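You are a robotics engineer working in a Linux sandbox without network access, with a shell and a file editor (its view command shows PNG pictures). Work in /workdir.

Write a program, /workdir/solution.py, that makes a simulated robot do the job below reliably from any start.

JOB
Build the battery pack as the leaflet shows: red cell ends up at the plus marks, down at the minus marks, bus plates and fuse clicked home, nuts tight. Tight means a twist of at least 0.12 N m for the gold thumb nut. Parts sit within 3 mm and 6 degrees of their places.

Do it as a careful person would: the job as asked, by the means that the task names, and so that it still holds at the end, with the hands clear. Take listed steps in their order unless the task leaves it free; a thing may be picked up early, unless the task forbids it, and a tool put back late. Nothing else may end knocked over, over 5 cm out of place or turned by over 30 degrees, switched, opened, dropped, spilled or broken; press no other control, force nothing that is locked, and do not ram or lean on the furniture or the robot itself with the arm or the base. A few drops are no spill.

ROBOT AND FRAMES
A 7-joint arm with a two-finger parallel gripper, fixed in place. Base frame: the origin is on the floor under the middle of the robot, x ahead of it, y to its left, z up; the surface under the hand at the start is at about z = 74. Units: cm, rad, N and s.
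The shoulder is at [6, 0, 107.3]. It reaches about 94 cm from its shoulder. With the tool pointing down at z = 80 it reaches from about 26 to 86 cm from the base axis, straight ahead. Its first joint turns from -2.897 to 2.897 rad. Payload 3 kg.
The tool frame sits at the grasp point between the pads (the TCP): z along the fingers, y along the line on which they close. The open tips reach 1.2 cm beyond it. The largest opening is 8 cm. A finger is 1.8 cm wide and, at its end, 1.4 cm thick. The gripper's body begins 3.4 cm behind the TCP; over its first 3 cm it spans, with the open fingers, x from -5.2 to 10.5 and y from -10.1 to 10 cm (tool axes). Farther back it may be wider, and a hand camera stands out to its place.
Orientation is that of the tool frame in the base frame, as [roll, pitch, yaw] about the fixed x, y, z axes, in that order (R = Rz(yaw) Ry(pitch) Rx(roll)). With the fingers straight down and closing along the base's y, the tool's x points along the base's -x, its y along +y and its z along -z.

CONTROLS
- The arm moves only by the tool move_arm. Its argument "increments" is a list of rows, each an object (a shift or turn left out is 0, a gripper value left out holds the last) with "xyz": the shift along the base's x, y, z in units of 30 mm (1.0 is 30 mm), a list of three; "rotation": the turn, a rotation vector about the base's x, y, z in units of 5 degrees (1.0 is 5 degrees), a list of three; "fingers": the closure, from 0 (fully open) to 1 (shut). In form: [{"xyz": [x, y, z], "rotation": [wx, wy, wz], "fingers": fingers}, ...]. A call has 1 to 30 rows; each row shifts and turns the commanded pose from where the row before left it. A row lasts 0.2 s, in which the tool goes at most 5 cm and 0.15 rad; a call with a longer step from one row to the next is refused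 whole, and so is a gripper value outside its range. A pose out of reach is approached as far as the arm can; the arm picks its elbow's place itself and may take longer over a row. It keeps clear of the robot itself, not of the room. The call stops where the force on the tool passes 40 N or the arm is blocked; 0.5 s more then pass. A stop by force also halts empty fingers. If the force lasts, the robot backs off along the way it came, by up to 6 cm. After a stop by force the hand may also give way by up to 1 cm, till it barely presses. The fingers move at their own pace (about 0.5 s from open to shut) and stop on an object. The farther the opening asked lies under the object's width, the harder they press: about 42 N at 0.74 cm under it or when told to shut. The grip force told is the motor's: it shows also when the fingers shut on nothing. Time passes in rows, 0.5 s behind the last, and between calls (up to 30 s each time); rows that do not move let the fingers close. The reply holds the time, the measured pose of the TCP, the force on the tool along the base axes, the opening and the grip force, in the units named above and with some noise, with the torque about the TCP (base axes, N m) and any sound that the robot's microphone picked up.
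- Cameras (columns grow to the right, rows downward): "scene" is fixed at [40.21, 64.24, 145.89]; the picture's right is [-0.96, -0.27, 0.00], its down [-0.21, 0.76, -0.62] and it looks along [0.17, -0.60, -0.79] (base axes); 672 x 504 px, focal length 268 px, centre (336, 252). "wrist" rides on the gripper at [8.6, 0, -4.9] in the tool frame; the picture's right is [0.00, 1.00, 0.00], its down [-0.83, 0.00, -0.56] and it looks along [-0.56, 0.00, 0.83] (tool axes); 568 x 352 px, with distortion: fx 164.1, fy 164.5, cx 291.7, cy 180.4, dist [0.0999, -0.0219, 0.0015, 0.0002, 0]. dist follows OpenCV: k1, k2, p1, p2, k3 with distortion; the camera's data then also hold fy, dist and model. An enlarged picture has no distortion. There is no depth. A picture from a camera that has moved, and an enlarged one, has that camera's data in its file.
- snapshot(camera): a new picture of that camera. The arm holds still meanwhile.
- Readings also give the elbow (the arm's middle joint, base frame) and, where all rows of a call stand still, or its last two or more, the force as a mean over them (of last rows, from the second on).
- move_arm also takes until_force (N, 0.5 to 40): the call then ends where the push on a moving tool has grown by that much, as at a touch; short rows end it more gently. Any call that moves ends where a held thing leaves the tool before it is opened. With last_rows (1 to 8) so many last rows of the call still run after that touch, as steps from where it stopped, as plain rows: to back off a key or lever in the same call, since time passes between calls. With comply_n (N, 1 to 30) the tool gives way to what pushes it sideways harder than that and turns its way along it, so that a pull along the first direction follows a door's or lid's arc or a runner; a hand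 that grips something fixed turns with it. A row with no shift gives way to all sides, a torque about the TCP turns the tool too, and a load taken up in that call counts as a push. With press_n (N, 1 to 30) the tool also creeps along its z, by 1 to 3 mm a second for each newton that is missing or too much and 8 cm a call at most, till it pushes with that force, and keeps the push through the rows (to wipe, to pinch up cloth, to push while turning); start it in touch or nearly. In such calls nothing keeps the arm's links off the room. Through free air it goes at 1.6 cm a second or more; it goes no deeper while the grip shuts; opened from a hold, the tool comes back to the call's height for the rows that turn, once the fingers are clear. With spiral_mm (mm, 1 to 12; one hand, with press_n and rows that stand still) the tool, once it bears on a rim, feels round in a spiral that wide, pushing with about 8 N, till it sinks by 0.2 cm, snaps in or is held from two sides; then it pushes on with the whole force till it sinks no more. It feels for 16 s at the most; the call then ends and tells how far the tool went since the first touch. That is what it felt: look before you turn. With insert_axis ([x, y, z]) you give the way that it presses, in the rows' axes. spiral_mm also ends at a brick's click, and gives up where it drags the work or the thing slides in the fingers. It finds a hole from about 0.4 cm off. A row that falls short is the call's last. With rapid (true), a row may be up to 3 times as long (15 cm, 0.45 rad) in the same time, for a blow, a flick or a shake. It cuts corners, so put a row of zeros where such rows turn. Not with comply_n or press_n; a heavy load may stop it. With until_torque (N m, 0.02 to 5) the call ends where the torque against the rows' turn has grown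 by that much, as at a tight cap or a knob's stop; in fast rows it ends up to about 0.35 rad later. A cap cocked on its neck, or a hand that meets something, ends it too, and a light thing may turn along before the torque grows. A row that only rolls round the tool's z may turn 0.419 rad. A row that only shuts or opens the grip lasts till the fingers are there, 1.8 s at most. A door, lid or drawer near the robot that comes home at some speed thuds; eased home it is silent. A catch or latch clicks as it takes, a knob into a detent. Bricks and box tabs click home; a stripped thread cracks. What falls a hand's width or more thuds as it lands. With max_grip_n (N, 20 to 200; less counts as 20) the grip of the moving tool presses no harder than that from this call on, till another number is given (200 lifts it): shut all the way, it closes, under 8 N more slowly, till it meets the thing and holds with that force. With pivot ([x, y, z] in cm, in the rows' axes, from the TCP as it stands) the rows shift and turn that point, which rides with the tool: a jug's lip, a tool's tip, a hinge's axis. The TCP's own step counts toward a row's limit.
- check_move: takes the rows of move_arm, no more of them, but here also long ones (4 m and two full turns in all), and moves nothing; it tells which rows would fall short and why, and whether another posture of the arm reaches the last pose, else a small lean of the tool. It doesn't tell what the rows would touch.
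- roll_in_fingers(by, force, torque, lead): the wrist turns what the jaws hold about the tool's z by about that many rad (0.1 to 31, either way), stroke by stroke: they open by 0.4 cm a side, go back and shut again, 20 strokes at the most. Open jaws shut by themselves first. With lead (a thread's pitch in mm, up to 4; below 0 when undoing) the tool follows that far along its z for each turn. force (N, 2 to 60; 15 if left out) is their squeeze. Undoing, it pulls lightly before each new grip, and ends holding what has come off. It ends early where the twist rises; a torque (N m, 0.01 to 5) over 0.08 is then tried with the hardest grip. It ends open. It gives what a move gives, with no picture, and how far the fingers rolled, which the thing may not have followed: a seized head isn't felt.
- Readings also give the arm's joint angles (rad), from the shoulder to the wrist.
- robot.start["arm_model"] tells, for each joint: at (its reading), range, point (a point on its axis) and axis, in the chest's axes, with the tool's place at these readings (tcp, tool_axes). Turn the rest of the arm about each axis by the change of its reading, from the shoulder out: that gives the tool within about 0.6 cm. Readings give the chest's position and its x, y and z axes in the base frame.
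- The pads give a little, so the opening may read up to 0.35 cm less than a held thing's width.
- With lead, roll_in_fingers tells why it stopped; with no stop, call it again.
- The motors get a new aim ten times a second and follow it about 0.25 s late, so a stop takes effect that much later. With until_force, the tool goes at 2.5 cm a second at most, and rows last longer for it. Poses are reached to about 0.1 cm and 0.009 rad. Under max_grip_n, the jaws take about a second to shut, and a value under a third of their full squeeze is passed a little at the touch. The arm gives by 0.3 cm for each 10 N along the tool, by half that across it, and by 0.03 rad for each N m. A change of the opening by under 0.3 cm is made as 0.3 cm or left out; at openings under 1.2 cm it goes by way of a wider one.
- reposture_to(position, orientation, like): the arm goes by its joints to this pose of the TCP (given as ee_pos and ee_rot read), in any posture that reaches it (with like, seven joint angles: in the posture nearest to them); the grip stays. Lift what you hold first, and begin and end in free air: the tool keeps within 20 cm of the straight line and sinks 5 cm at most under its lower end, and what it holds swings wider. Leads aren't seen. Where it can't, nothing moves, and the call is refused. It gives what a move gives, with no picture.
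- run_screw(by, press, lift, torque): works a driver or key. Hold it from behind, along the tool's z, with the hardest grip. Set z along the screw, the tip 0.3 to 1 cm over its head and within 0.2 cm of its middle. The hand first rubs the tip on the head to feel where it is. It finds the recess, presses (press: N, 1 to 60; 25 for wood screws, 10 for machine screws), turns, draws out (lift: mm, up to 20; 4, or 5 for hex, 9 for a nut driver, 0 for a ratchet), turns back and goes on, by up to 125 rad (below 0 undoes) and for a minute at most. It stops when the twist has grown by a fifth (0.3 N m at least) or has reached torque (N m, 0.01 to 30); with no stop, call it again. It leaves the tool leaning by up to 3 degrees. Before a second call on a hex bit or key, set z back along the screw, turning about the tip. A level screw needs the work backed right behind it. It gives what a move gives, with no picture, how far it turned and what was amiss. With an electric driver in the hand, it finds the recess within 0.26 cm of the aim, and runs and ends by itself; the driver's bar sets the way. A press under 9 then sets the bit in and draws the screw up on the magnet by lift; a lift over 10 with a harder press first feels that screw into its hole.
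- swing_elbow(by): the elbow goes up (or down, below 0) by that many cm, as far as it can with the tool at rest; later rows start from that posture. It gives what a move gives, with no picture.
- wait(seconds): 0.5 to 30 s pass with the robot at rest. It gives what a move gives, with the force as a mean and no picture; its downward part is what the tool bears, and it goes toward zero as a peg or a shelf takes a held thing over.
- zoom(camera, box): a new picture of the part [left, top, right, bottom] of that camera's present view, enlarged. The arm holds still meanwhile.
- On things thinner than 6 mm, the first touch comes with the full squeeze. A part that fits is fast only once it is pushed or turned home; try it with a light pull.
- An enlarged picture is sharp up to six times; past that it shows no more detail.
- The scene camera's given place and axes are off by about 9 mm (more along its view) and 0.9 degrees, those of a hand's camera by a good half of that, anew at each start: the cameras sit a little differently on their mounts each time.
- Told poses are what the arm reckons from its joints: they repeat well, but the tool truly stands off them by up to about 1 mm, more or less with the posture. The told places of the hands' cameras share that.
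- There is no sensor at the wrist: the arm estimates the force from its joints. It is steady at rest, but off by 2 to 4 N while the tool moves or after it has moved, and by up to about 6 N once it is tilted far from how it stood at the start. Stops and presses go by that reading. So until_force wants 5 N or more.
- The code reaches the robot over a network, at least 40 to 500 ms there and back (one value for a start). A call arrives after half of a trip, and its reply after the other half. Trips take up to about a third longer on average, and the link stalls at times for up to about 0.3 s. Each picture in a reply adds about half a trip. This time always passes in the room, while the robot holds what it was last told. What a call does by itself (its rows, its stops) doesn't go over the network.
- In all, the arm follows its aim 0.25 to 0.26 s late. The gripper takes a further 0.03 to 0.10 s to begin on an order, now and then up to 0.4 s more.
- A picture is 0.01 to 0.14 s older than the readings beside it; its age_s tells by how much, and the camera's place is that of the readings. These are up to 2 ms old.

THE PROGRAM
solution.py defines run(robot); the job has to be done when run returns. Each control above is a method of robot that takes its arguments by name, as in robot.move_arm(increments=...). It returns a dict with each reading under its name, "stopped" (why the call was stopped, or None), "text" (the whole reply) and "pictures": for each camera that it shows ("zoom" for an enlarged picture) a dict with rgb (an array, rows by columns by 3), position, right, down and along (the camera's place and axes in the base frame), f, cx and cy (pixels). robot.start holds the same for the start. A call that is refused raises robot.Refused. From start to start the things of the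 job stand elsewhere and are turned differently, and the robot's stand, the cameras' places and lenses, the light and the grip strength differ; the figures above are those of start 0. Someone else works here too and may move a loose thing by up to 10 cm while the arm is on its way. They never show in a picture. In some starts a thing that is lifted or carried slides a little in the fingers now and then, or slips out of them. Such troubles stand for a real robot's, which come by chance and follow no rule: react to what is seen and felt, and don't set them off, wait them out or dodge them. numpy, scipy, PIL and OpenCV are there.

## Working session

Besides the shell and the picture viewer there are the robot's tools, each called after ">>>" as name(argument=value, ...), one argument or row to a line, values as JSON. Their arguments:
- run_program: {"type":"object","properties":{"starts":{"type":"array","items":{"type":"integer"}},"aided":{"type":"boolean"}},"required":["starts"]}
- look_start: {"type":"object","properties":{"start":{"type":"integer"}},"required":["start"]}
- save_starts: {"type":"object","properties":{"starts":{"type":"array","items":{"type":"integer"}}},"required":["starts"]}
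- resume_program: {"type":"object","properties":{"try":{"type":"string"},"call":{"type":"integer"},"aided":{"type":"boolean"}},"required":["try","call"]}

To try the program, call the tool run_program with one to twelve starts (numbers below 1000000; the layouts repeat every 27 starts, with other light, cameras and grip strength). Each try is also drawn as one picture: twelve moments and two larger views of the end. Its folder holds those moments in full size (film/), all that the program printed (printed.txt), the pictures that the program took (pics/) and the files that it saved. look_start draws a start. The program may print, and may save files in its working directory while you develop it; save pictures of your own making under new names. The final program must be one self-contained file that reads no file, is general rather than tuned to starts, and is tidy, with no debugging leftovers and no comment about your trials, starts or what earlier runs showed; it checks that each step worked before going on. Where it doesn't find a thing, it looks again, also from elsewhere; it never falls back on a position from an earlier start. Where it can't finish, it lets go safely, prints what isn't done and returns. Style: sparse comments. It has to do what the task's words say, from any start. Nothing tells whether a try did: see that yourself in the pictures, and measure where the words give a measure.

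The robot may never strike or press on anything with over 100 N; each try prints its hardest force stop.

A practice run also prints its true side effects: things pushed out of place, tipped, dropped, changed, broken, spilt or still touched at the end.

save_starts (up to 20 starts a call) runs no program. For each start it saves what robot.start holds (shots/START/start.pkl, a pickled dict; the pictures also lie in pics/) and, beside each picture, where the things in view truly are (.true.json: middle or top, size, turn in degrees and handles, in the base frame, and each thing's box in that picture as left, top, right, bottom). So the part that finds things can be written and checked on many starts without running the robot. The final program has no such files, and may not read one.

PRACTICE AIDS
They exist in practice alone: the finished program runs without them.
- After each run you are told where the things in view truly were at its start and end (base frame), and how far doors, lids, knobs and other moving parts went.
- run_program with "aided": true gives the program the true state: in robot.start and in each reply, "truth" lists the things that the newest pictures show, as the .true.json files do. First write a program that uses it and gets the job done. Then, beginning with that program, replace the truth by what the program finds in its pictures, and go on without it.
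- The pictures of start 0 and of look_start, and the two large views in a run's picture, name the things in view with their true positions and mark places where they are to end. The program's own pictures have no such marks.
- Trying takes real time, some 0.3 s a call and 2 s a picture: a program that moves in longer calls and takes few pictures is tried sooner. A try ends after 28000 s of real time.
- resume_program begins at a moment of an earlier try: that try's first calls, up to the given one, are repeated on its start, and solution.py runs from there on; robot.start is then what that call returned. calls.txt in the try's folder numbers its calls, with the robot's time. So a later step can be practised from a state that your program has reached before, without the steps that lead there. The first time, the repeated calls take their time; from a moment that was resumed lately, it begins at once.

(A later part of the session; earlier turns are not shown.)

```bash
cd /workdir; cat src/c_vision.py
```

```text
# ---------------------------------------------------------------- vision

# What the colour of a pixel (column) says for a probe of a model (row).
EVIDENCE = np.full((AROUND + 1, KNOWN + 1), -0.5)
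EVIDENCE[:, WOOD] = -1.5
np.fill_diagonal(EVIDENCE, 1.0)
EVIDENCE[[GREY, BLACK], DIM] = 0.8
EVIDENCE[GREY, [GREEN, RED]] = 0.0
EVIDENCE[AROUND] = -0.2
EVIDENCE[AROUND, WOOD] = 0.4
EVIDENCE[:, KNOWN] = 0.0

RANDOM = np.random.default_rng(0)


def chroma(rgb):
    log = np.log(cv2.GaussianBlur(rgb.astype(np.float32), (0, 0), 0.8) + 8)
    return np.dstack([log[..., 0] - log[..., 1], log[..., 1] - log[..., 2], log.max(2)])


def wood_colour(rgb):
    c = chroma(rgb).reshape(-1, 3)
    warm = (c[:, 0] > 0.03) & (c[:, 0] < 0.35) & (c[:, 1] > 0.17) & (c[:, 1] < 0.65) & (c[:, 2] > 4.6)
    return np.median(c[warm], axis=0) if warm.mean() > 0.1 else None


def classify(rgb, wood):
    a, b, light = np.moveaxis(chroma(rgb) - wood, 2, 0)
    woody = (abs(a) < 0.1) & (abs(b) < 0.12)
    if woody.mean() > 0.1:
        light = light - np.median(light[woody])
    rules = [(b < -0.55, BLUE), ((a < -0.33) & (b > -0.3), GREEN), ((a > 0.25) & (b < 0.1), RED),
             (light < -1.05, BLACK), ((a > 0.14 + 0.13 * b) & (b >= 0.1), ORANGE),
             (b > 0.27, GOLD), ((b < -0.13) & (light < -0.6), DIM),
             (rgb[..., 1] > 246, KNOWN), (b < -0.13, GREY)]
    return np.select(*zip(*rules), WOOD).astype(np.uint8)


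class View:
    """An undistorted picture; mount is the camera's true pose in its told one."""

    def __init__(self, picture, wood, mount):
        rgb = picture["rgb"]
        axes = np.array([picture[k] for k in ("right", "down", "along")], float).T
        self.told = pose(picture["position"], Rotation.from_matrix(axes).as_rotvec())
        self.f, self.centre = picture["f"], np.array([picture["cx"], picture["cy"]])
        self.size = np.array(rgb.shape[1::-1])
        self.image = cv2.GaussianBlur(np.sqrt(rgb.astype(np.float32) + 4) * 16, (0, 0), 0.8)
        self.remount(mount)
        self.wood = wood_colour(rgb)
        self.label = classify(rgb, wood)
        # Seen from straight above, level faces glare and lose their colour.
        u, v = np.meshgrid(*((np.arange(n) - c) / self.f for n, c in zip(self.size, self.centre)))
        rays = np.dstack([u, v, np.ones_like(u)])
        glare = rays @ -self.T[2, :3] > np.cos(0.2) * norm(rays, axis=2)
        self.label[glare & np.isin(self.label, (WOOD, GREY, DIM))] = KNOWN

    def remount(self, mount):
        self.T = self.told @ mount
        self.eye = self.T[:3, 3]

    def project(self, points):
        q = (points - self.eye) @ self.T[:3, :3]
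        return q[..., :2] / np.maximum(q[..., 2:], 0.1) * self.f + self.centre

    def within(self, uv, border=0):
        return ((uv >= border) & (uv < self.size - 1 - border)).all(-1)

    def colours(self, points):
        uv = self.project(points)
        inside = self.within(uv)
        u, v = np.moveaxis(np.where(inside[..., None], uv + 0.5, 0).astype(int), -1, 0)
        return np.where(inside, self.label[v, u], KNOWN)

    def scale(self, point):
        return self.f / max((point - self.eye) @ self.T[:3, 2], 1.0)

    def explain(self, thing, colours=None, margin=0.15):
        """Takes a thing's pixels (of the given colours, else all) out of further searches."""
        mask = np.zeros_like(self.label)
        for solid in thing.shape.solids:
            corners = place(thing.T, solid.corners)
            if ((corners - self.eye) @ self.T[:3, 2]).min() > 1:
                cv2.fillConvexPoly(mask, cv2.convexHull(self.project(corners).astype(np.int32)), 1)
        size = 2 * int(min(margin * self.scale(thing.middle), 8) + 1) + 1
        mask = cv2.dilate(mask, np.ones((size, size), np.uint8)) > 0
        self.label[mask if colours is None else mask & np.isin(self.label, [DIM, GREY, BLACK, *colours])] = KNOWN

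    def edge_samples(self, thing, others):
        """The thing's edge samples that this view can see, in the thing's frame."""
        E = thing.shape.outline(place(inv(thing.T), self.eye))
        E = E[self.within(self.project(place(thing.T, E[:, :3])), 4)]
        for other in [thing, *others]:
            back = inv(other.T)
            points, eye = place(back @ thing.T, E[:, :3]), place(back, self.eye)
            hidden = np.zeros(len(E), bool)
            for solid in other.shape.solids:
                hidden |= solid.hides(points, eye, -0.045 if other is thing else 0.03)
            E = E[~hidden]
        return E

    def normals(self, T, E):
        uv = self.project(place(T, E[:, :3]))
        along = self.project(place(T, E[:, :3] + 0.01 * E[:, 3:])) - uv
        along /= norm(along, axis=1, keepdims=True) + 1e-12
        return uv, along, np.c_[along[:, 1], -along[:, 0]]

    def match(self, T, E, reach):
        """The picture's edge next to each sample: place, normal, offset, and whether found."""
        uv, along, normal = self.normals(T, E)
        if not len(E):
            return uv, normal, np.zeros(0), np.zeros(0, bool)
        k = np.arange(-reach - 1, reach + 1.01, 0.5)
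        profile = 0
        for side in (-1.5, 0, 1.5):
            at = (uv[:, None] + k[:, None] * normal[:, None] + side * along[:, None]).astype(np.float32)
            profile = profile + cv2.remap(self.image, at[..., 0], at[..., 1], cv2.INTER_LINEAR,
                                          borderMode=cv2.BORDER_REPLICATE) / 3
        slope = norm(profile[:, 2:] - profile[:, :-2], axis=2)
        before, here, after, k = slope[:, :-2], slope[:, 1:-1], slope[:, 2:], k[2:-2]
        merit = np.minimum(here, 25) * (here >= after) * (here > before) * np.exp(-(k / reach) ** 2)
        i = np.arange(len(E)), merit.argmax(1)
        offset = k[i[1]] + 0.25 * (before[i] - after[i]) / np.minimum(before[i] - 2 * here[i] + after[i], -1e-6)
        found = (merit[i] > 0) & (here[i] > 3.5)
        return uv + offset[:, None] * normal, normal, offset, found


def joined(things, T):
    """One shape, in the frame T, for upright things that move together."""
    solids, edges, rods = [], [], []
    for thing in things:
        local = inv(T) @ thing.T
        solids += [Solid(place(local, s.corners)) for s in thing.shape.solids]
        edges += [np.c_[place(local, E[:, :3]), E[:, 3:] @ local[:3, :3].T] for E in thing.shape.edges]
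        for x, y, r, z0, z1, n in thing.shape.rods:
            a, b = place(local, [(x, y, z0), (x, y, z1)])
            rods.append((a[0], a[1], r, a[2], b[2], n))
    return Shape("pack", solids, edges, [], rods)


def moved(T, frame, step):
    return frame @ pose(step[:3], step[3:]) @ inv(frame) @ T


def hunt(score, points, frame, spread, rounds=7, count=150):
    """The step, within the spread about the frame's axes, that gives the points their best score."""
    local = place(inv(frame), points)
    best, span = np.zeros((1, 6)), np.array(spread, float)
    for k in range(rounds):
        steps = best[RANDOM.integers(len(best), size=count)] + RANDOM.uniform(-1, 1, (count, 6)) * span * 0.55 ** k
        steps = np.vstack([best, np.clip(steps, -1.3 * span, 1.3 * span)])
        turns = Rotation.from_rotvec(steps[:, 3:]).as_matrix()
        values = score(place(frame, local @ turns.transpose(0, 2, 1) + steps[:, None, :3]), steps)
        best = steps[np.argsort(-values)[:6]]
    return best[0]


def probes_of(thing):
    """Points of a thing with their colours, and a ring of bench around it."""
    points = np.vstack([place(thing.T, p) for _, p in thing.shape.probes])
    colours = np.concatenate([np.full(len(p), colour) for colour, p in thing.shape.probes])
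    corners = thing.corners
    foot = corners[:, 2].min()
    if thing.shape is CELL:
        shown = points[:, 2] > foot + 1.7 if standing(thing) else colours != GREY
        points, colours = points[shown], colours[shown]
    padded = (corners[:, None, :2] + ring(0, 0, 0.4, 8)).reshape(-1, 2)
    rim = level(padded[ConvexHull(padded).vertices], foot)
    rim = np.vstack([rim, rim[:1]])
    run = np.r_[0, np.cumsum(norm(np.diff(rim, axis=0), axis=1))]
    at = np.linspace(0, run[-1], 0 if thing.shape is HOLDER else 24, endpoint=False)
    rim = np.column_stack([np.interp(at, run, c) for c in rim.T])
    return np.vstack([points, rim]), np.r_[colours, np.full(len(at), AROUND)]


def colour_search(thing, views, spread):
    points, colours = probes_of(thing)
    frame = pose(thing.middle)
    step = hunt(lambda P, _: sum(EVIDENCE[colours, v.colours(P)].sum(1) for v in views), points, frame, spread)
    return Thing(thing.shape, moved(thing.T, frame, step))


def colour_merit(thing, views):
    """The evidence for a thing at its pose; 0 where the colours speak against it."""
    points, colours = probes_of(thing)
    says = np.array([EVIDENCE[colours, v.colours(points)] for v in views])
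    body = says[:, colours != AROUND]
    hits, fresh = (body > 0).sum(), (body != 0).sum()
    if hits < 0.4 * body.shape[1] or hits < 0.5 * fresh or (body < -1).sum() > 0.25 * fresh:
        return 0.0
    for colour in {RED, ORANGE, BLACK} & set(colours):
        part = says[:, colours == colour]
        if (part > 0).sum() < 0.25 * (part != 0).sum():
            return 0.0
    rim = says[:, colours == AROUND]
    if thing.shape is not CELL and (rim < 0).sum() > 3 * (rim > 0).sum() + 0.3 * rim.size:
        return 0.0
    return max(says.sum() / np.sqrt(fresh * body.shape[1]), 0.0)


def refine(thing, views, spread, others=(), frame=None, reaches=(6, 4, 3, 2)):
    """Fits a thing's edges to the views. Returns it and the share of its edges that agree."""
    frame = pose(thing.middle) if frame is None else frame
    spread = np.array(spread, float)
    free = spread > 0
    step = np.zeros(6)
    samples = [v.edge_samples(thing, others) for v in views]
    count = sum(map(len, samples))
    if count < 15:
        return thing, 0.0

    def misfit(x):
        step[free] = x
        T = moved(thing.T, frame, step)
        rows = [((v.project(place(T, E[:, :3])) - uv) * normal).sum(1)[found]
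                for v, E, (uv, normal, _, found) in zip(views, samples, matches)]
        return np.concatenate(rows + [0.3 * x / spread[free]] * max(1, count // 40))

    for reach in reaches:
        T = moved(thing.T, frame, step)
        matches = [v.match(T, E, reach) for v, E in zip(views, samples)]
        step[free] = least_squares(misfit, step[free], loss="cauchy", f_scale=0.25 * reach, max_nfev=12).x
    T = moved(thing.T, frame, step)
    matches = [v.match(T, E, 3) for v, E in zip(views, samples)]
    return Thing(thing.shape, T), sum((found & (abs(offset) < 1.6)).sum() for _, _, offset, found in matches) / count


def floor_under(spot, things):
    """How much the base plate of the tray or the jig raises the bench at a spot."""
    for thing in things:
        if thing.shape in (TRAY, JIG) and (abs(place(inv(thing.T), spot))[:2] < thing.shape.corners.max(0)[:2]).all():
            return 0.4
    return 0.0


def candidates(shape, views, grid, most, known=(), shut=None):
    """Poses on the bench that the colours suggest for a shape, each with the views that show it."""
    spacing = norm(grid[0, 1] - grid[0, 0])
    found = []
    for rest in shape.rests:
        points, colours = probes_of(Thing(shape, rest))
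        points = points[colours == shape.colours[0]]
        upright = shape.fold == 0 and abs(rest[2, 2]) > 0.5
        votes = 0
        for z in np.percentile(points[:, 2], (15, 50, 85)):
            seen = np.array([v.colours(grid + z * UP) for v in views])
            hits = (EVIDENCE[shape.colours[0], seen] > 0).sum(0) - upright * (seen == WOOD).sum(0)
            votes = votes + np.maximum(hits, 0) / np.maximum((seen != KNOWN).sum(0), 1) / 3
        if shut is not None:
            votes[shut] = 0
        widths = 0.35 * np.ptp(points[:, :2], axis=0).min(), 1.5 * shape.radius
        votes = np.subtract(*(cv2.GaussianBlur(votes, (0, 0), w / spacing) for w in widths))
        for _ in range(most):
            peak = np.unravel_index(votes.argmax(), votes.shape)
            if votes[peak] < 0.1:
                break
            spot = grid[peak]
            votes[norm(grid - spot, axis=2) < (1.6 if upright else 0.8 * shape.radius + 0.4)] = 0
            near = [v for v in views if v.within(v.project(spot + 2 * UP), -0.5 * shape.radius * v.scale(spot))]
            turns = 1 if upright else 4 // (shape.fold if shape.fold and rest[2, 2] > 0.5 else 1)
            slack = 0.8 if upright else 0.4 + 0.35 * shape.radius
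            for k in range(turns if near else 0):
                start = Thing(shape, pose(spot + floor_under(spot, known) * UP, (0, 0, k * PI / 2)) @ rest)
                found.append((colour_search(start, near, (slack, slack, 0, 0, 0, 0 if upright else PI / 4)), near))
    return found


def detect(counts, views, grid, known, shut=None):
    """Up to the given number of each shape, best first; their pixels are then explained."""
    pool = []
    for shape, count in counts.items():
        for thing, near in candidates(shape, views, grid, 2 * count + 3, known, shut):
            if colour_merit(thing, near) > 0:
                thing, support = refine(thing, near, resting_spread(thing, len(near) > 1), known)
                pool.append((thing, near, support))
    things = []
    while True:
        pool = [(thing, near, support) for thing, near, support in pool if support > 0.4
                and sum(t.shape is thing.shape for t in things) < counts[thing.shape]
                and all(norm(t.middle - thing.middle) > 1.5 for t in things)]
        merits = [colour_merit(thing, near) * support ** 2 for thing, near, support in pool]
        if max(merits, default=0) < 0.04:
            return things
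        thing, near, _ = pool.pop(int(np.argmax(merits)))
        things.append(thing)
        for v in near:
            v.explain(thing, thing.shape.colours)


def backdrop(views, grid, ahead):
    """Where on the grid something large (the leaflet) stands behind the work."""
    spacing = norm(grid[0, 1] - grid[0, 0])
    seen = np.array([v.colours(grid) for v in views])
    unseen = (seen == KNOWN).all(0)
    covered = ~unseen & ~(seen == WOOD).any(0)
    disc = cv2.getStructuringElement(cv2.MORPH_ELLIPSE, (2 * int(1.7 / spacing) + 1,) * 2)
    count, blobs = cv2.connectedComponents(cv2.morphologyEx(covered.astype(np.uint8), cv2.MORPH_OPEN, disc))
    depth = grid @ ahead
    beyond = cv2.dilate((unseen | (depth > depth.max() - 1)).astype(np.uint8), disc) > 0
    result = []
    for k in range(1, count):
        blob = blobs == k
        pale = (seen[:, blob] == GREY).any(0).sum() * spacing ** 2
        if pale > 25 and (blob & beyond).any() and depth[blob].min() > np.median(depth):
            result.append(blob)
    return result


def standing(thing):
    return abs(thing.T[2, 2]) > 0.8


def resting_spread(thing, stereo):
    """How far a thing on the bench may be off its assumed pose."""
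    round_ = thing.shape.fold == 0 and standing(thing)
    lean = 0.05 if stereo and thing.shape in (CELL, FUSE) and not round_ else 0
    return 1, 1, 0.15 if stereo else 0.04, lean, lean, 0 if round_ else 0.3


def bench_grid(frame, xs, ys, spacing):
    x, y = np.meshgrid(np.arange(*xs, spacing), np.arange(*ys, spacing))
    return place(frame, np.dstack([x, y, 0 * x]))


def find_holder(view, bench):
    grid = bench_grid(shift(*view.eye[:2], bench), (-60, 60), (-60, 60), 0.5)
    rough = [thing for thing, _ in candidates(HOLDER, [view], grid, 6) if colour_merit(thing, [view]) > 0]
    fits = [refine(thing, [view], (1, 1, 1, 0, 0, 0.3)) for thing in rough]
    holder, support = max(fits, key=lambda fit: fit[1], default=(None, 0))
    if support < 0.7:
        return None
    holder.T[2, 3] = bench
    return holder


def plus_columns(holder, views):
    """For each column of the holder, the share of its marks that shows red."""
    shares = []
    for x in COLUMNS:
        seen = []
        for v, y in product(views, (-2.69, 2.69)):
            if place(inv(holder.T), v.eye)[1] / y > 2:
                seen.append(v.colours(place(holder.T, np.insert(lattice(0.7, 0.7, 7, 7) + (x, 2.8), 1, y, axis=1))))
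        shares.append(np.mean(np.array(seen) == RED) if seen else 0.0)
    return np.array(shares)


def calibrate(holder, views):
    """The camera's mount and the poses of holder and jig, from views all round them."""
    matched = []
    for v in views:
        rough = colour_search(holder, [v], (2, 2, 1, 0, 0, 0.15))
        fitted, support = refine(rough, [v], (1, 1, 1, 0.01, 0.01, 0.1), reaches=(9, 7, 5, 4, 3, 2))
        if support > 0.45:
            E = v.edge_samples(fitted, [])
            matched.append((v, 0, E, v.match(fitted.T, E, 2)))
    views = [m[0] for m in matched]
    if len(views) < 3:
        return None

    def unpack(x):
        mount = pose(x[:3], x[3:6])
        for v in views:
            v.remount(mount)
        return [Thing(shape, holder.T @ pose((*p[:2], 0), (0, 0, p[2])))
                for shape, p in ((HOLDER, x[6:9]), (JIG, x[6:9] + x[9:]))], mount

    def misfit(x):
        things, _ = unpack(x)
        rows = [((v.project(place(things[k].T, E[:, :3])) - uv) * normal).sum(1)[found]
                for v, k, E, (uv, normal, _, found) in matched]
        return np.concatenate(rows + [x[9:], 50 * x[3:6]])

    x = np.zeros(12)
    for scale, reach in ((10, 4), (1, 4), (0.6, 3), (0.4, 2), (0.4, 2)):
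        x = least_squares(misfit, x, loss="cauchy", f_scale=scale, x_scale="jac", max_nfev=25).x
        things, mount = unpack(x)
        matched = []
        for v, k in product(views, (0, 1)):
            E = v.edge_samples(things[k], things[:k])
            matched.append((v, k, E, v.match(things[k].T, E, reach)))
    if np.median(abs(misfit(x))) > 0.6:
        return None
    return mount, *things
```

```bash
cd /workdir; cat src/d_plan.py src/e_arm.py
```

```text
# ---------------------------------------------------------------- the hand and its room

DOWN = spin(y=PI)
TIP = 1.22
SHOULDER = np.array([6.0, 0.0, 107.3])
CAMERA = np.array([[0, -0.8275, -0.5615, 8.6], [1, 0, 0, 0], [0, -0.5615, 0.8275, -4.9], [0, 0, 0, 1]])


def side_profile(xz, hy):
    return Solid([(x, s * hy, z) for x, z in xz for s in (-1, 1)])


def skin(solid, step):
    """Points all over a solid's surface."""
    points = []
    for a, b, c in solid.corners[ConvexHull(solid.corners).simplices]:
        n = int(2 * max(norm(b - a), norm(c - a), norm(c - b)) / step) + 2
        i, j = np.triu_indices(n)
        points.append(a + np.outer(i, b - a) / (n - 1) + np.outer(n - 1 - j, c - a) / (n - 1))
    points = np.vstack([solid.corners, *points])
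    return points[np.unique((points / step).round(), axis=0, return_index=True)[1]]


FINGER = [Solid(np.vstack([level(rect(0, 0.7, 0.89, 0.7), TIP), level(rect(0, 0.77, 0.92, 0.77), -0.8)])),
          Solid(np.vstack([level(rect(0, 1.05, 0.92, 0.5), -0.8), level(rect(0, 2.1, 1.1, 0.7), -3.4)]))]
FINGER_SKIN = np.vstack([skin(FINGER[0], 0.25), skin(FINGER[1], 0.4)])
BODY_SKIN = np.vstack([
    skin(prism(rect(0, 0, 2.3, 10.2), -10.5, -3.4), 0.8),
    skin(prism(rect(-3.7, 0, 1.5, 1.9), -10.5, -4.6), 0.6),
    skin(side_profile([(7, -5.2), (9.3, -4.5), (10.9, -6.2), (9.5, -9), (7, -8)], 1.8), 0.6),
    skin(side_profile([(7.5, -7), (9.5, -9), (4, -13.5), (2, -10.5)], 1.0), 0.8),
    skin(prism(ring(0, 0, 7), -32, -10.5), 2.0)])


def fingers(T, opening):
    solids = [Solid((s.corners + (0, opening / 2, 0)) * (1, side, 1)) for s in FINGER for side in (-1, 1)]
    return Thing(Shape("fingers", solids, [], []), T)


def tool(xyz, yaw, lean=0.0):
    """Fingers down, closing square to yaw; a positive lean raises the camera's side."""
    return pose(xyz, (0, 0, yaw)) @ spin(y=lean) @ DOWN


def to_polar(T):
    """Radius, azimuth, height, wrist turn and tilt vector: a pose in terms that blend well."""
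    x, y, z = T[:3, 3] - SHOULDER * (1, 1, 0)
    azimuth = np.arctan2(y, x)
    T = spin(z=-azimuth) @ T
    axis = np.cross(-UP, T[:3, 2])
    lean = axis / (norm(axis) + 1e-12) * np.arccos(np.clip(-T[2, 2], -1, 1))
    turn = heading((pose(turn=-lean) @ T @ DOWN)[:2, 0])
    return np.array([np.hypot(x, y), azimuth, z, (turn + 0.75 * PI) % (2 * PI) - 0.75 * PI, *lean[:2]])


def from_polar(p):
    radius, azimuth, z, turn, *lean = p
    return shift(*SHOULDER[:2]) @ spin(z=azimuth) @ pose((radius, 0, z), (*lean, 0)) @ spin(z=turn) @ DOWN


def strain(T):
    """The cost of a pose for the arm; infinite where it is out of reach."""
    radius, _, _, turn, *lean = to_polar(T)
    z = T[:3, 2]
    arm = T[:3, 3] - 22.0 * z - SHOULDER
    across = arm - (arm @ z) * z
    stretch = norm(arm - 8.8 * across / norm(across))
    if stretch > 70.7 or stretch < 24 or radius < 28 or not -1.85 < turn < 3.4 or norm(lean) > 1.15:
        return np.inf
    return 0.35 * max(stretch - 67, 0) + 0.12 * abs(turn - 0.5) + 1.5 * norm(lean) + 1.5 * max(lean[1], 0)


class Room:
    """A height map of what stands on the bench."""
    CELL_SIZE, HALF = 0.125, 480
    MARGINS, COSTS = (0.12, 0.3, 0.6, 1.2), (2.5, 1.0, 0.3, 0.0)

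    def __init__(self, centre, things):
        self.bench = centre[2]
        self.origin = centre[:2] - self.HALF * self.CELL_SIZE
        height = np.zeros((2 * self.HALF,) * 2, np.float32)
        for thing in things:
            for solid in thing.shape.solids:
                corners = place(thing.T, solid.corners)
                lo, hi = self.index(corners[:, :2].min(0)), self.index(corners[:, :2].max(0)) + 1
                planes = solid.planes @ inv(thing.T)
                x, y = (self.origin[k] + np.arange(lo[k], hi[k]) * self.CELL_SIZE for k in (0, 1))
                top = np.full((len(x), len(y)), corners[:, 2].max())
                for a, b, c, d in planes[planes[:, 2] > 0.1]:
                    top = np.minimum(top, -(a * x[:, None] + b * y + d) / c)
                mask = np.zeros(top.shape, np.uint8)
                cv2.fillConvexPoly(mask, cv2.convexHull((self.index(corners[:, :2]) - lo)[:, ::-1].astype(np.int32)), 1)
                patch = height[lo[0]:hi[0], lo[1]:hi[1]]
                np.maximum(patch, top * mask, out=patch, casting="unsafe")
        self.maps = []
        for margin in self.MARGINS:
            size = 2 * round(margin / self.CELL_SIZE) + 1
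            self.maps.append(cv2.dilate(height, cv2.getStructuringElement(cv2.MORPH_ELLIPSE, (size, size))))

    def index(self, xy):
        return np.clip(((xy - self.origin) / self.CELL_SIZE).round().astype(int), 0, 2 * self.HALF - 1)

    def grade(self, points):
        """How many of the margins the points keep."""
        i, j = self.index(points[:, :2]).T
        for k, (margin, height) in enumerate(zip(self.MARGINS, self.maps)):
            if (points[:, 2] < height[i, j] + min(margin, 0.6) * 0.6).any():
                return k
        return len(self.MARGINS)

    def cost(self, T, width, opening):
        """The cost of the hand at a pose, its fingers going from one opening to another."""
        total = strain(T)
        if total == np.inf:
            return total
        tips = place(T, np.vstack([(FINGER_SKIN + (0, w / 2, 0)) * (1, s, 1) for w in {width, opening} for s in (-1, 1)]))
        grade = self.grade(tips)
        if grade == 0 or tips[:, 2].min() < self.bench:
            return np.inf
        body = place(T, BODY_SKIN)
        body_grade = self.grade(body)
        if body_grade < 2 or body[:, 2].min() < self.bench + 0.45:
            return np.inf
        return total + self.COSTS[grade - 1] * 0.6 + self.COSTS[body_grade - 1] * 1.5

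    def route(self, start, goal, opening, load):
        """Poses up, across and down that keep the hand and its load clear; None without a way."""
        a, b = to_polar(start), to_polar(goal)
        points = np.vstack([BODY_SKIN, load] + [(FINGER_SKIN + (0, opening / 2, 0)) * (1, s, 1) for s in (-1, 1)])
        turn = norm((b - a)[3:]) + abs((b - a)[1])
        count = int(apart(start, goal) + 10 * turn) + 2
        lowest = self.bench + (8.6 if apart(start, goal) > 3 or turn > 0.25 else 0)
        for z in max(a[2], b[2]) + np.array([0, 1, 2, 3, 4.5, 6, 8, 10, 12, 15, 18, 22, 28]):
            across = [from_polar(np.r_[p[:2], z, p[3:]]) for p in np.linspace(a, b, count)]
            swept = (place(T, points) for T in across)
            if all(P[:, 2].min() > lowest and self.grade(P) == len(self.MARGINS) for P in swept):
                return [start, *across, goal]
        return None


@dataclass(eq=False)
class Grasp:
    T: np.ndarray
    width: float
    opening: float
    held: np.ndarray        # the thing in the tool's frame
    cost: float


def holds(thing):
    """Where a thing can be pinched: centre, yaw, width, height of the tips, cost."""
    T, shape = thing.T, thing.shape
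    foot, top = thing.corners[:, 2].min(), thing.corners[:, 2].max()
    along, axis = heading(T[:2, 0]), heading(T[:2, 2])
    all_round = np.arange(0, PI, PI / 12)
    if shape is CELL and standing(thing):
        return [(thing.middle, yaw, 2.08, top - 1.6, 0) for yaw in all_round]
    if shape is CELL:
        centres = [(place(T, (0, 0, s)), s) for s in (-2.6, -1.9, -1, 0, 1, 1.9, 2.6)]
        return [(c, axis, 2.08, c[2] - 0.88 + up, 0.1 * abs(s) + 2 * up) for c, s in centres for up in (0, 0.4)]
    if shape is NUT and standing(thing):
        return [(thing.middle, yaw, 1.68, foot + up, up) for yaw in all_round for up in (0.3, 0.55)]
    if shape is NUT:
        return [(thing.middle, axis, 1.68, foot + 0.12, 0), (thing.middle, axis + PI / 2, 1.2, foot + 0.12, 1)]
    if shape is PLATE:
        return [(thing.middle, along + k * PI / 2, 1.48, foot + up, up) for k in (0, 1) for up in (0.36, 0.6)]
    if shape is FUSE:
        ways = [(1.35, axis, 2.86, 0), (1.7, axis, 2.86, 0.8), (0.4, axis + PI / 2, 3.3, 3)]
        return [(place(T, (0, 0, z)), yaw, width, foot + up, cost + 4 * up)
                for z, yaw, width, cost in ways for up in (0.08, 0.32)]
    across = [(place(T, (x, 0, 0)), along, 5.27, foot + (0.45 if shape is LID else 0.2), 0.4 * abs(x))
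              for x in (0, -1.5, 1.5, -3, 3, -4.2, 4.2)]
    if shape is LID:
        return across + [(place(T, (0.1, 0, 0)), along + PI / 2, 5.8, foot + 1.95, 1.5)]
    return across + [(thing.middle, along + PI / 2, 5.56, foot + 1.3, 4)]


def grasps(thing, room):
    """The feasible grasps of a thing, best first."""
    lying = not standing(thing)
    leans = (0, -10, 10, -20, 20, -29, 30) + ((40, 47, 54) if lying or thing.shape is CELL else ())
    # The jaws square up a flat-sided thing that they meet a little askew.
    skews = (0, -0.25, 0.25, -0.5, 0.5) if thing.shape in (PLATE, FUSE) else (0,) if thing.shape.fold == 0 else (0, -0.25, 0.25)
    found = []
    for (centre, yaw, width, tips, cost), side, lean in product(holds(thing), (0, PI), np.radians(leans)):
        z = tips + TIP * np.cos(lean) + 0.89 * abs(np.sin(lean))
        held = inv(tool((*centre[:2], z), yaw + side, lean)) @ thing.T
        for skew in skews:
            T = tool((*centre[:2], z), yaw + side + skew, lean)
            span = width * np.cos(skew) + 1.8 * abs(np.sin(skew)) + (width > 5) * abs(skew)
            costs = [(room.cost(T, width, span + play) + extra, span + play) for play, extra in ((1.3, 0), (0.7, 0.5))]
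            total, opening = min(costs)
            if total < np.inf:
                found.append(Grasp(T, width, min(opening, 8.0), held, total + cost + 8 * abs(skew)))
                if skew == 0:
                    break
    return sorted(found, key=lambda g: g.cost)


def turned(T, fold):
    """The poses that look alike for a thing of this symmetry."""
    count = fold or 24
    return [T @ spin(z=2 * PI * k / count) for k in range(count)]


RELEASE = 0.7


def landings(grasp, goals, room):
    """For goals (pose, cost) of a held thing: cost, pose of the tool and goal, best first."""
    found = []
    for goal, cost in goals:
        T = goal @ inv(grasp.held)
        if T[2, 2] < -0.4 and abs(T[2, 1]) < 0.14:
            found.append((cost + room.cost(T, grasp.width, grasp.width + RELEASE), T, goal))
    return sorted((f for f in found if f[0] < np.inf), key=lambda f: f[0])


def plans(choices, goals, room):
    """Pairs of grasp and landing, best first."""
    found, best = [], np.inf
    for grasp in choices:
        if grasp.cost > best + 1 or len(found) > 15:
            break
        for cost, T, goal in landings(grasp, goals, room)[:2]:
            found.append((grasp.cost + cost, grasp, T, goal))
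            best = min(best, grasp.cost + cost)
    return sorted(found, key=lambda f: f[0])


# ---------------------------------------------------------------- the arm

class Setback(Exception):
    """A step went wrong; it may be tried again after a fresh look."""


class Arm:
    def __init__(self, robot):
        self.robot = robot
        self.state = robot.start
        self.clicks = 0

    @property
    def T(self):
        return pose(self.state["ee_pos"], Rotation.from_euler("xyz", self.state["ee_rot"]).as_rotvec())

    @property
    def opening(self):
        return self.state["gripper_width"]

    def call(self, name, **arguments):
        self.state = getattr(self.robot, name)(**arguments)
        heard = [row for row in self.state["text"].splitlines() if row.startswith("heard")]
        self.clicks += any(word in row for row in heard for word in ("snap", "click"))
        stopped = self.state["stopped"] or ""
        DEBUG(name, self.state, arguments)
        if "left the tool" in stopped:
            raise Setback("the part left the fingers")
        return stopped

    @staticmethod
    def rows(poses):
        return [{"xyz": ((B - A)[:3, 3] / 3).tolist(), "rotation": (np.degrees(rotvec(B @ inv(A))) / 5).tolist()}
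                for A, B in zip(poses, poses[1:])]

    @staticmethod
    def paced(poses, step, ease):
        """The way through the poses in steps of a row's length, eased in and out."""
        moves = [(B[:3, 3] - A[:3, 3], rotvec(B @ inv(A))) for A, B in zip(poses, poses[1:])]
        run = np.r_[0, np.cumsum([max(norm(d) / step, norm(r) / 0.125, 1e-6) for d, r in moves])]
        sizes = np.ones(int(np.ceil(run[-1])))
        if ease and run[-1] > 0.5:
            sizes = np.r_[0.3, 0.6, sizes[1:], 0.6, 0.3]
        result = [poses[0]]
        for s in np.cumsum(sizes) / sizes.sum() * run[-1]:
            k = min(np.searchsorted(run, s, "right"), len(moves)) - 1
            share = (s - run[k]) / (run[k + 1] - run[k])
            T = pose(turn=share * moves[k][1]) @ poses[k]
            T[:3, 3] = poses[k][:3, 3] + share * moves[k][0]
            result.append(T)
        return result

    def follow(self, legs, step=3.5, **options):
        """Moves along each leg in turn. Returns why it stopped, if it did."""
        rows = [row for leg in legs for row in self.rows(self.paced(leg, step, not options))]
        size = int(np.ceil(len(rows) / np.ceil(len(rows) / 30)))
        for k in range(0, len(rows), size):
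            stopped = self.call("move_arm", increments=rows[k:k + size], **options)
            if stopped:
                return stopped
        return ""

    def go(self, T, step=3.5):
        if self.follow([[self.T, T]], step):
            raise Setback("the arm was stopped")

    def travel(self, route, step=3.5):
        if self.follow([route[:2], route[1:-1], route[-2:]], step):
            raise Setback("the arm was stopped")
        if norm((self.T - route[-1])[:3, 3]) > 1.5 or norm(rotvec(self.T @ inv(route[-1]))) > 0.08:
            raise Setback("the arm fell short")

    def reaches(self, route):
        poses = route[:1] + route[1:-1][::len(route) // 14 + 1] + route[-2:]
        return "would fall short" not in self.robot.check_move(increments=self.rows(poses))

    def settle(self, T, tolerance=0.04):
        for k in range(6):
            now = self.T
            off, turn = (T - now)[:3, 3], rotvec(T @ inv(now))
            if norm(off[:2]) < tolerance and abs(off[2]) < 0.2 and norm(turn) < 0.15 * tolerance:
                return
            gain = 1.0 if norm(off) > 0.3 else 0.75
            aim = pose(turn=gain * turn) @ now
            aim[:3, 3] = now[:3, 3] + gain * off
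            self.go(aim, 1.5)

    def rise(self, distance, step=2.0):
        self.go(shift(z=distance) @ self.T, step)

    def lower(self, z, force=8, step=0.4):
        """Goes straight down to a height or till it touches; tells whether it touched."""
        now = self.T
        return bool(self.follow([[now, shift(z=z - now[2, 3]) @ now]], step, until_force=force))

    def feel(self, force, reach):
        """Presses down and feels round for a hole."""
        self.call("move_arm", increments=[{}] * 3, press_n=force, spiral_mm=reach, insert_axis=[0, 0, -1])

    def grip(self, opening):
        self.call("move_arm", increments=[{"fingers": float(np.clip(1 - opening / 8, 0, 1))}])

    def picture(self, box):
        return self.robot.zoom(camera="wrist", box=[int(b) for b in box])["pictures"]["zoom"]
```

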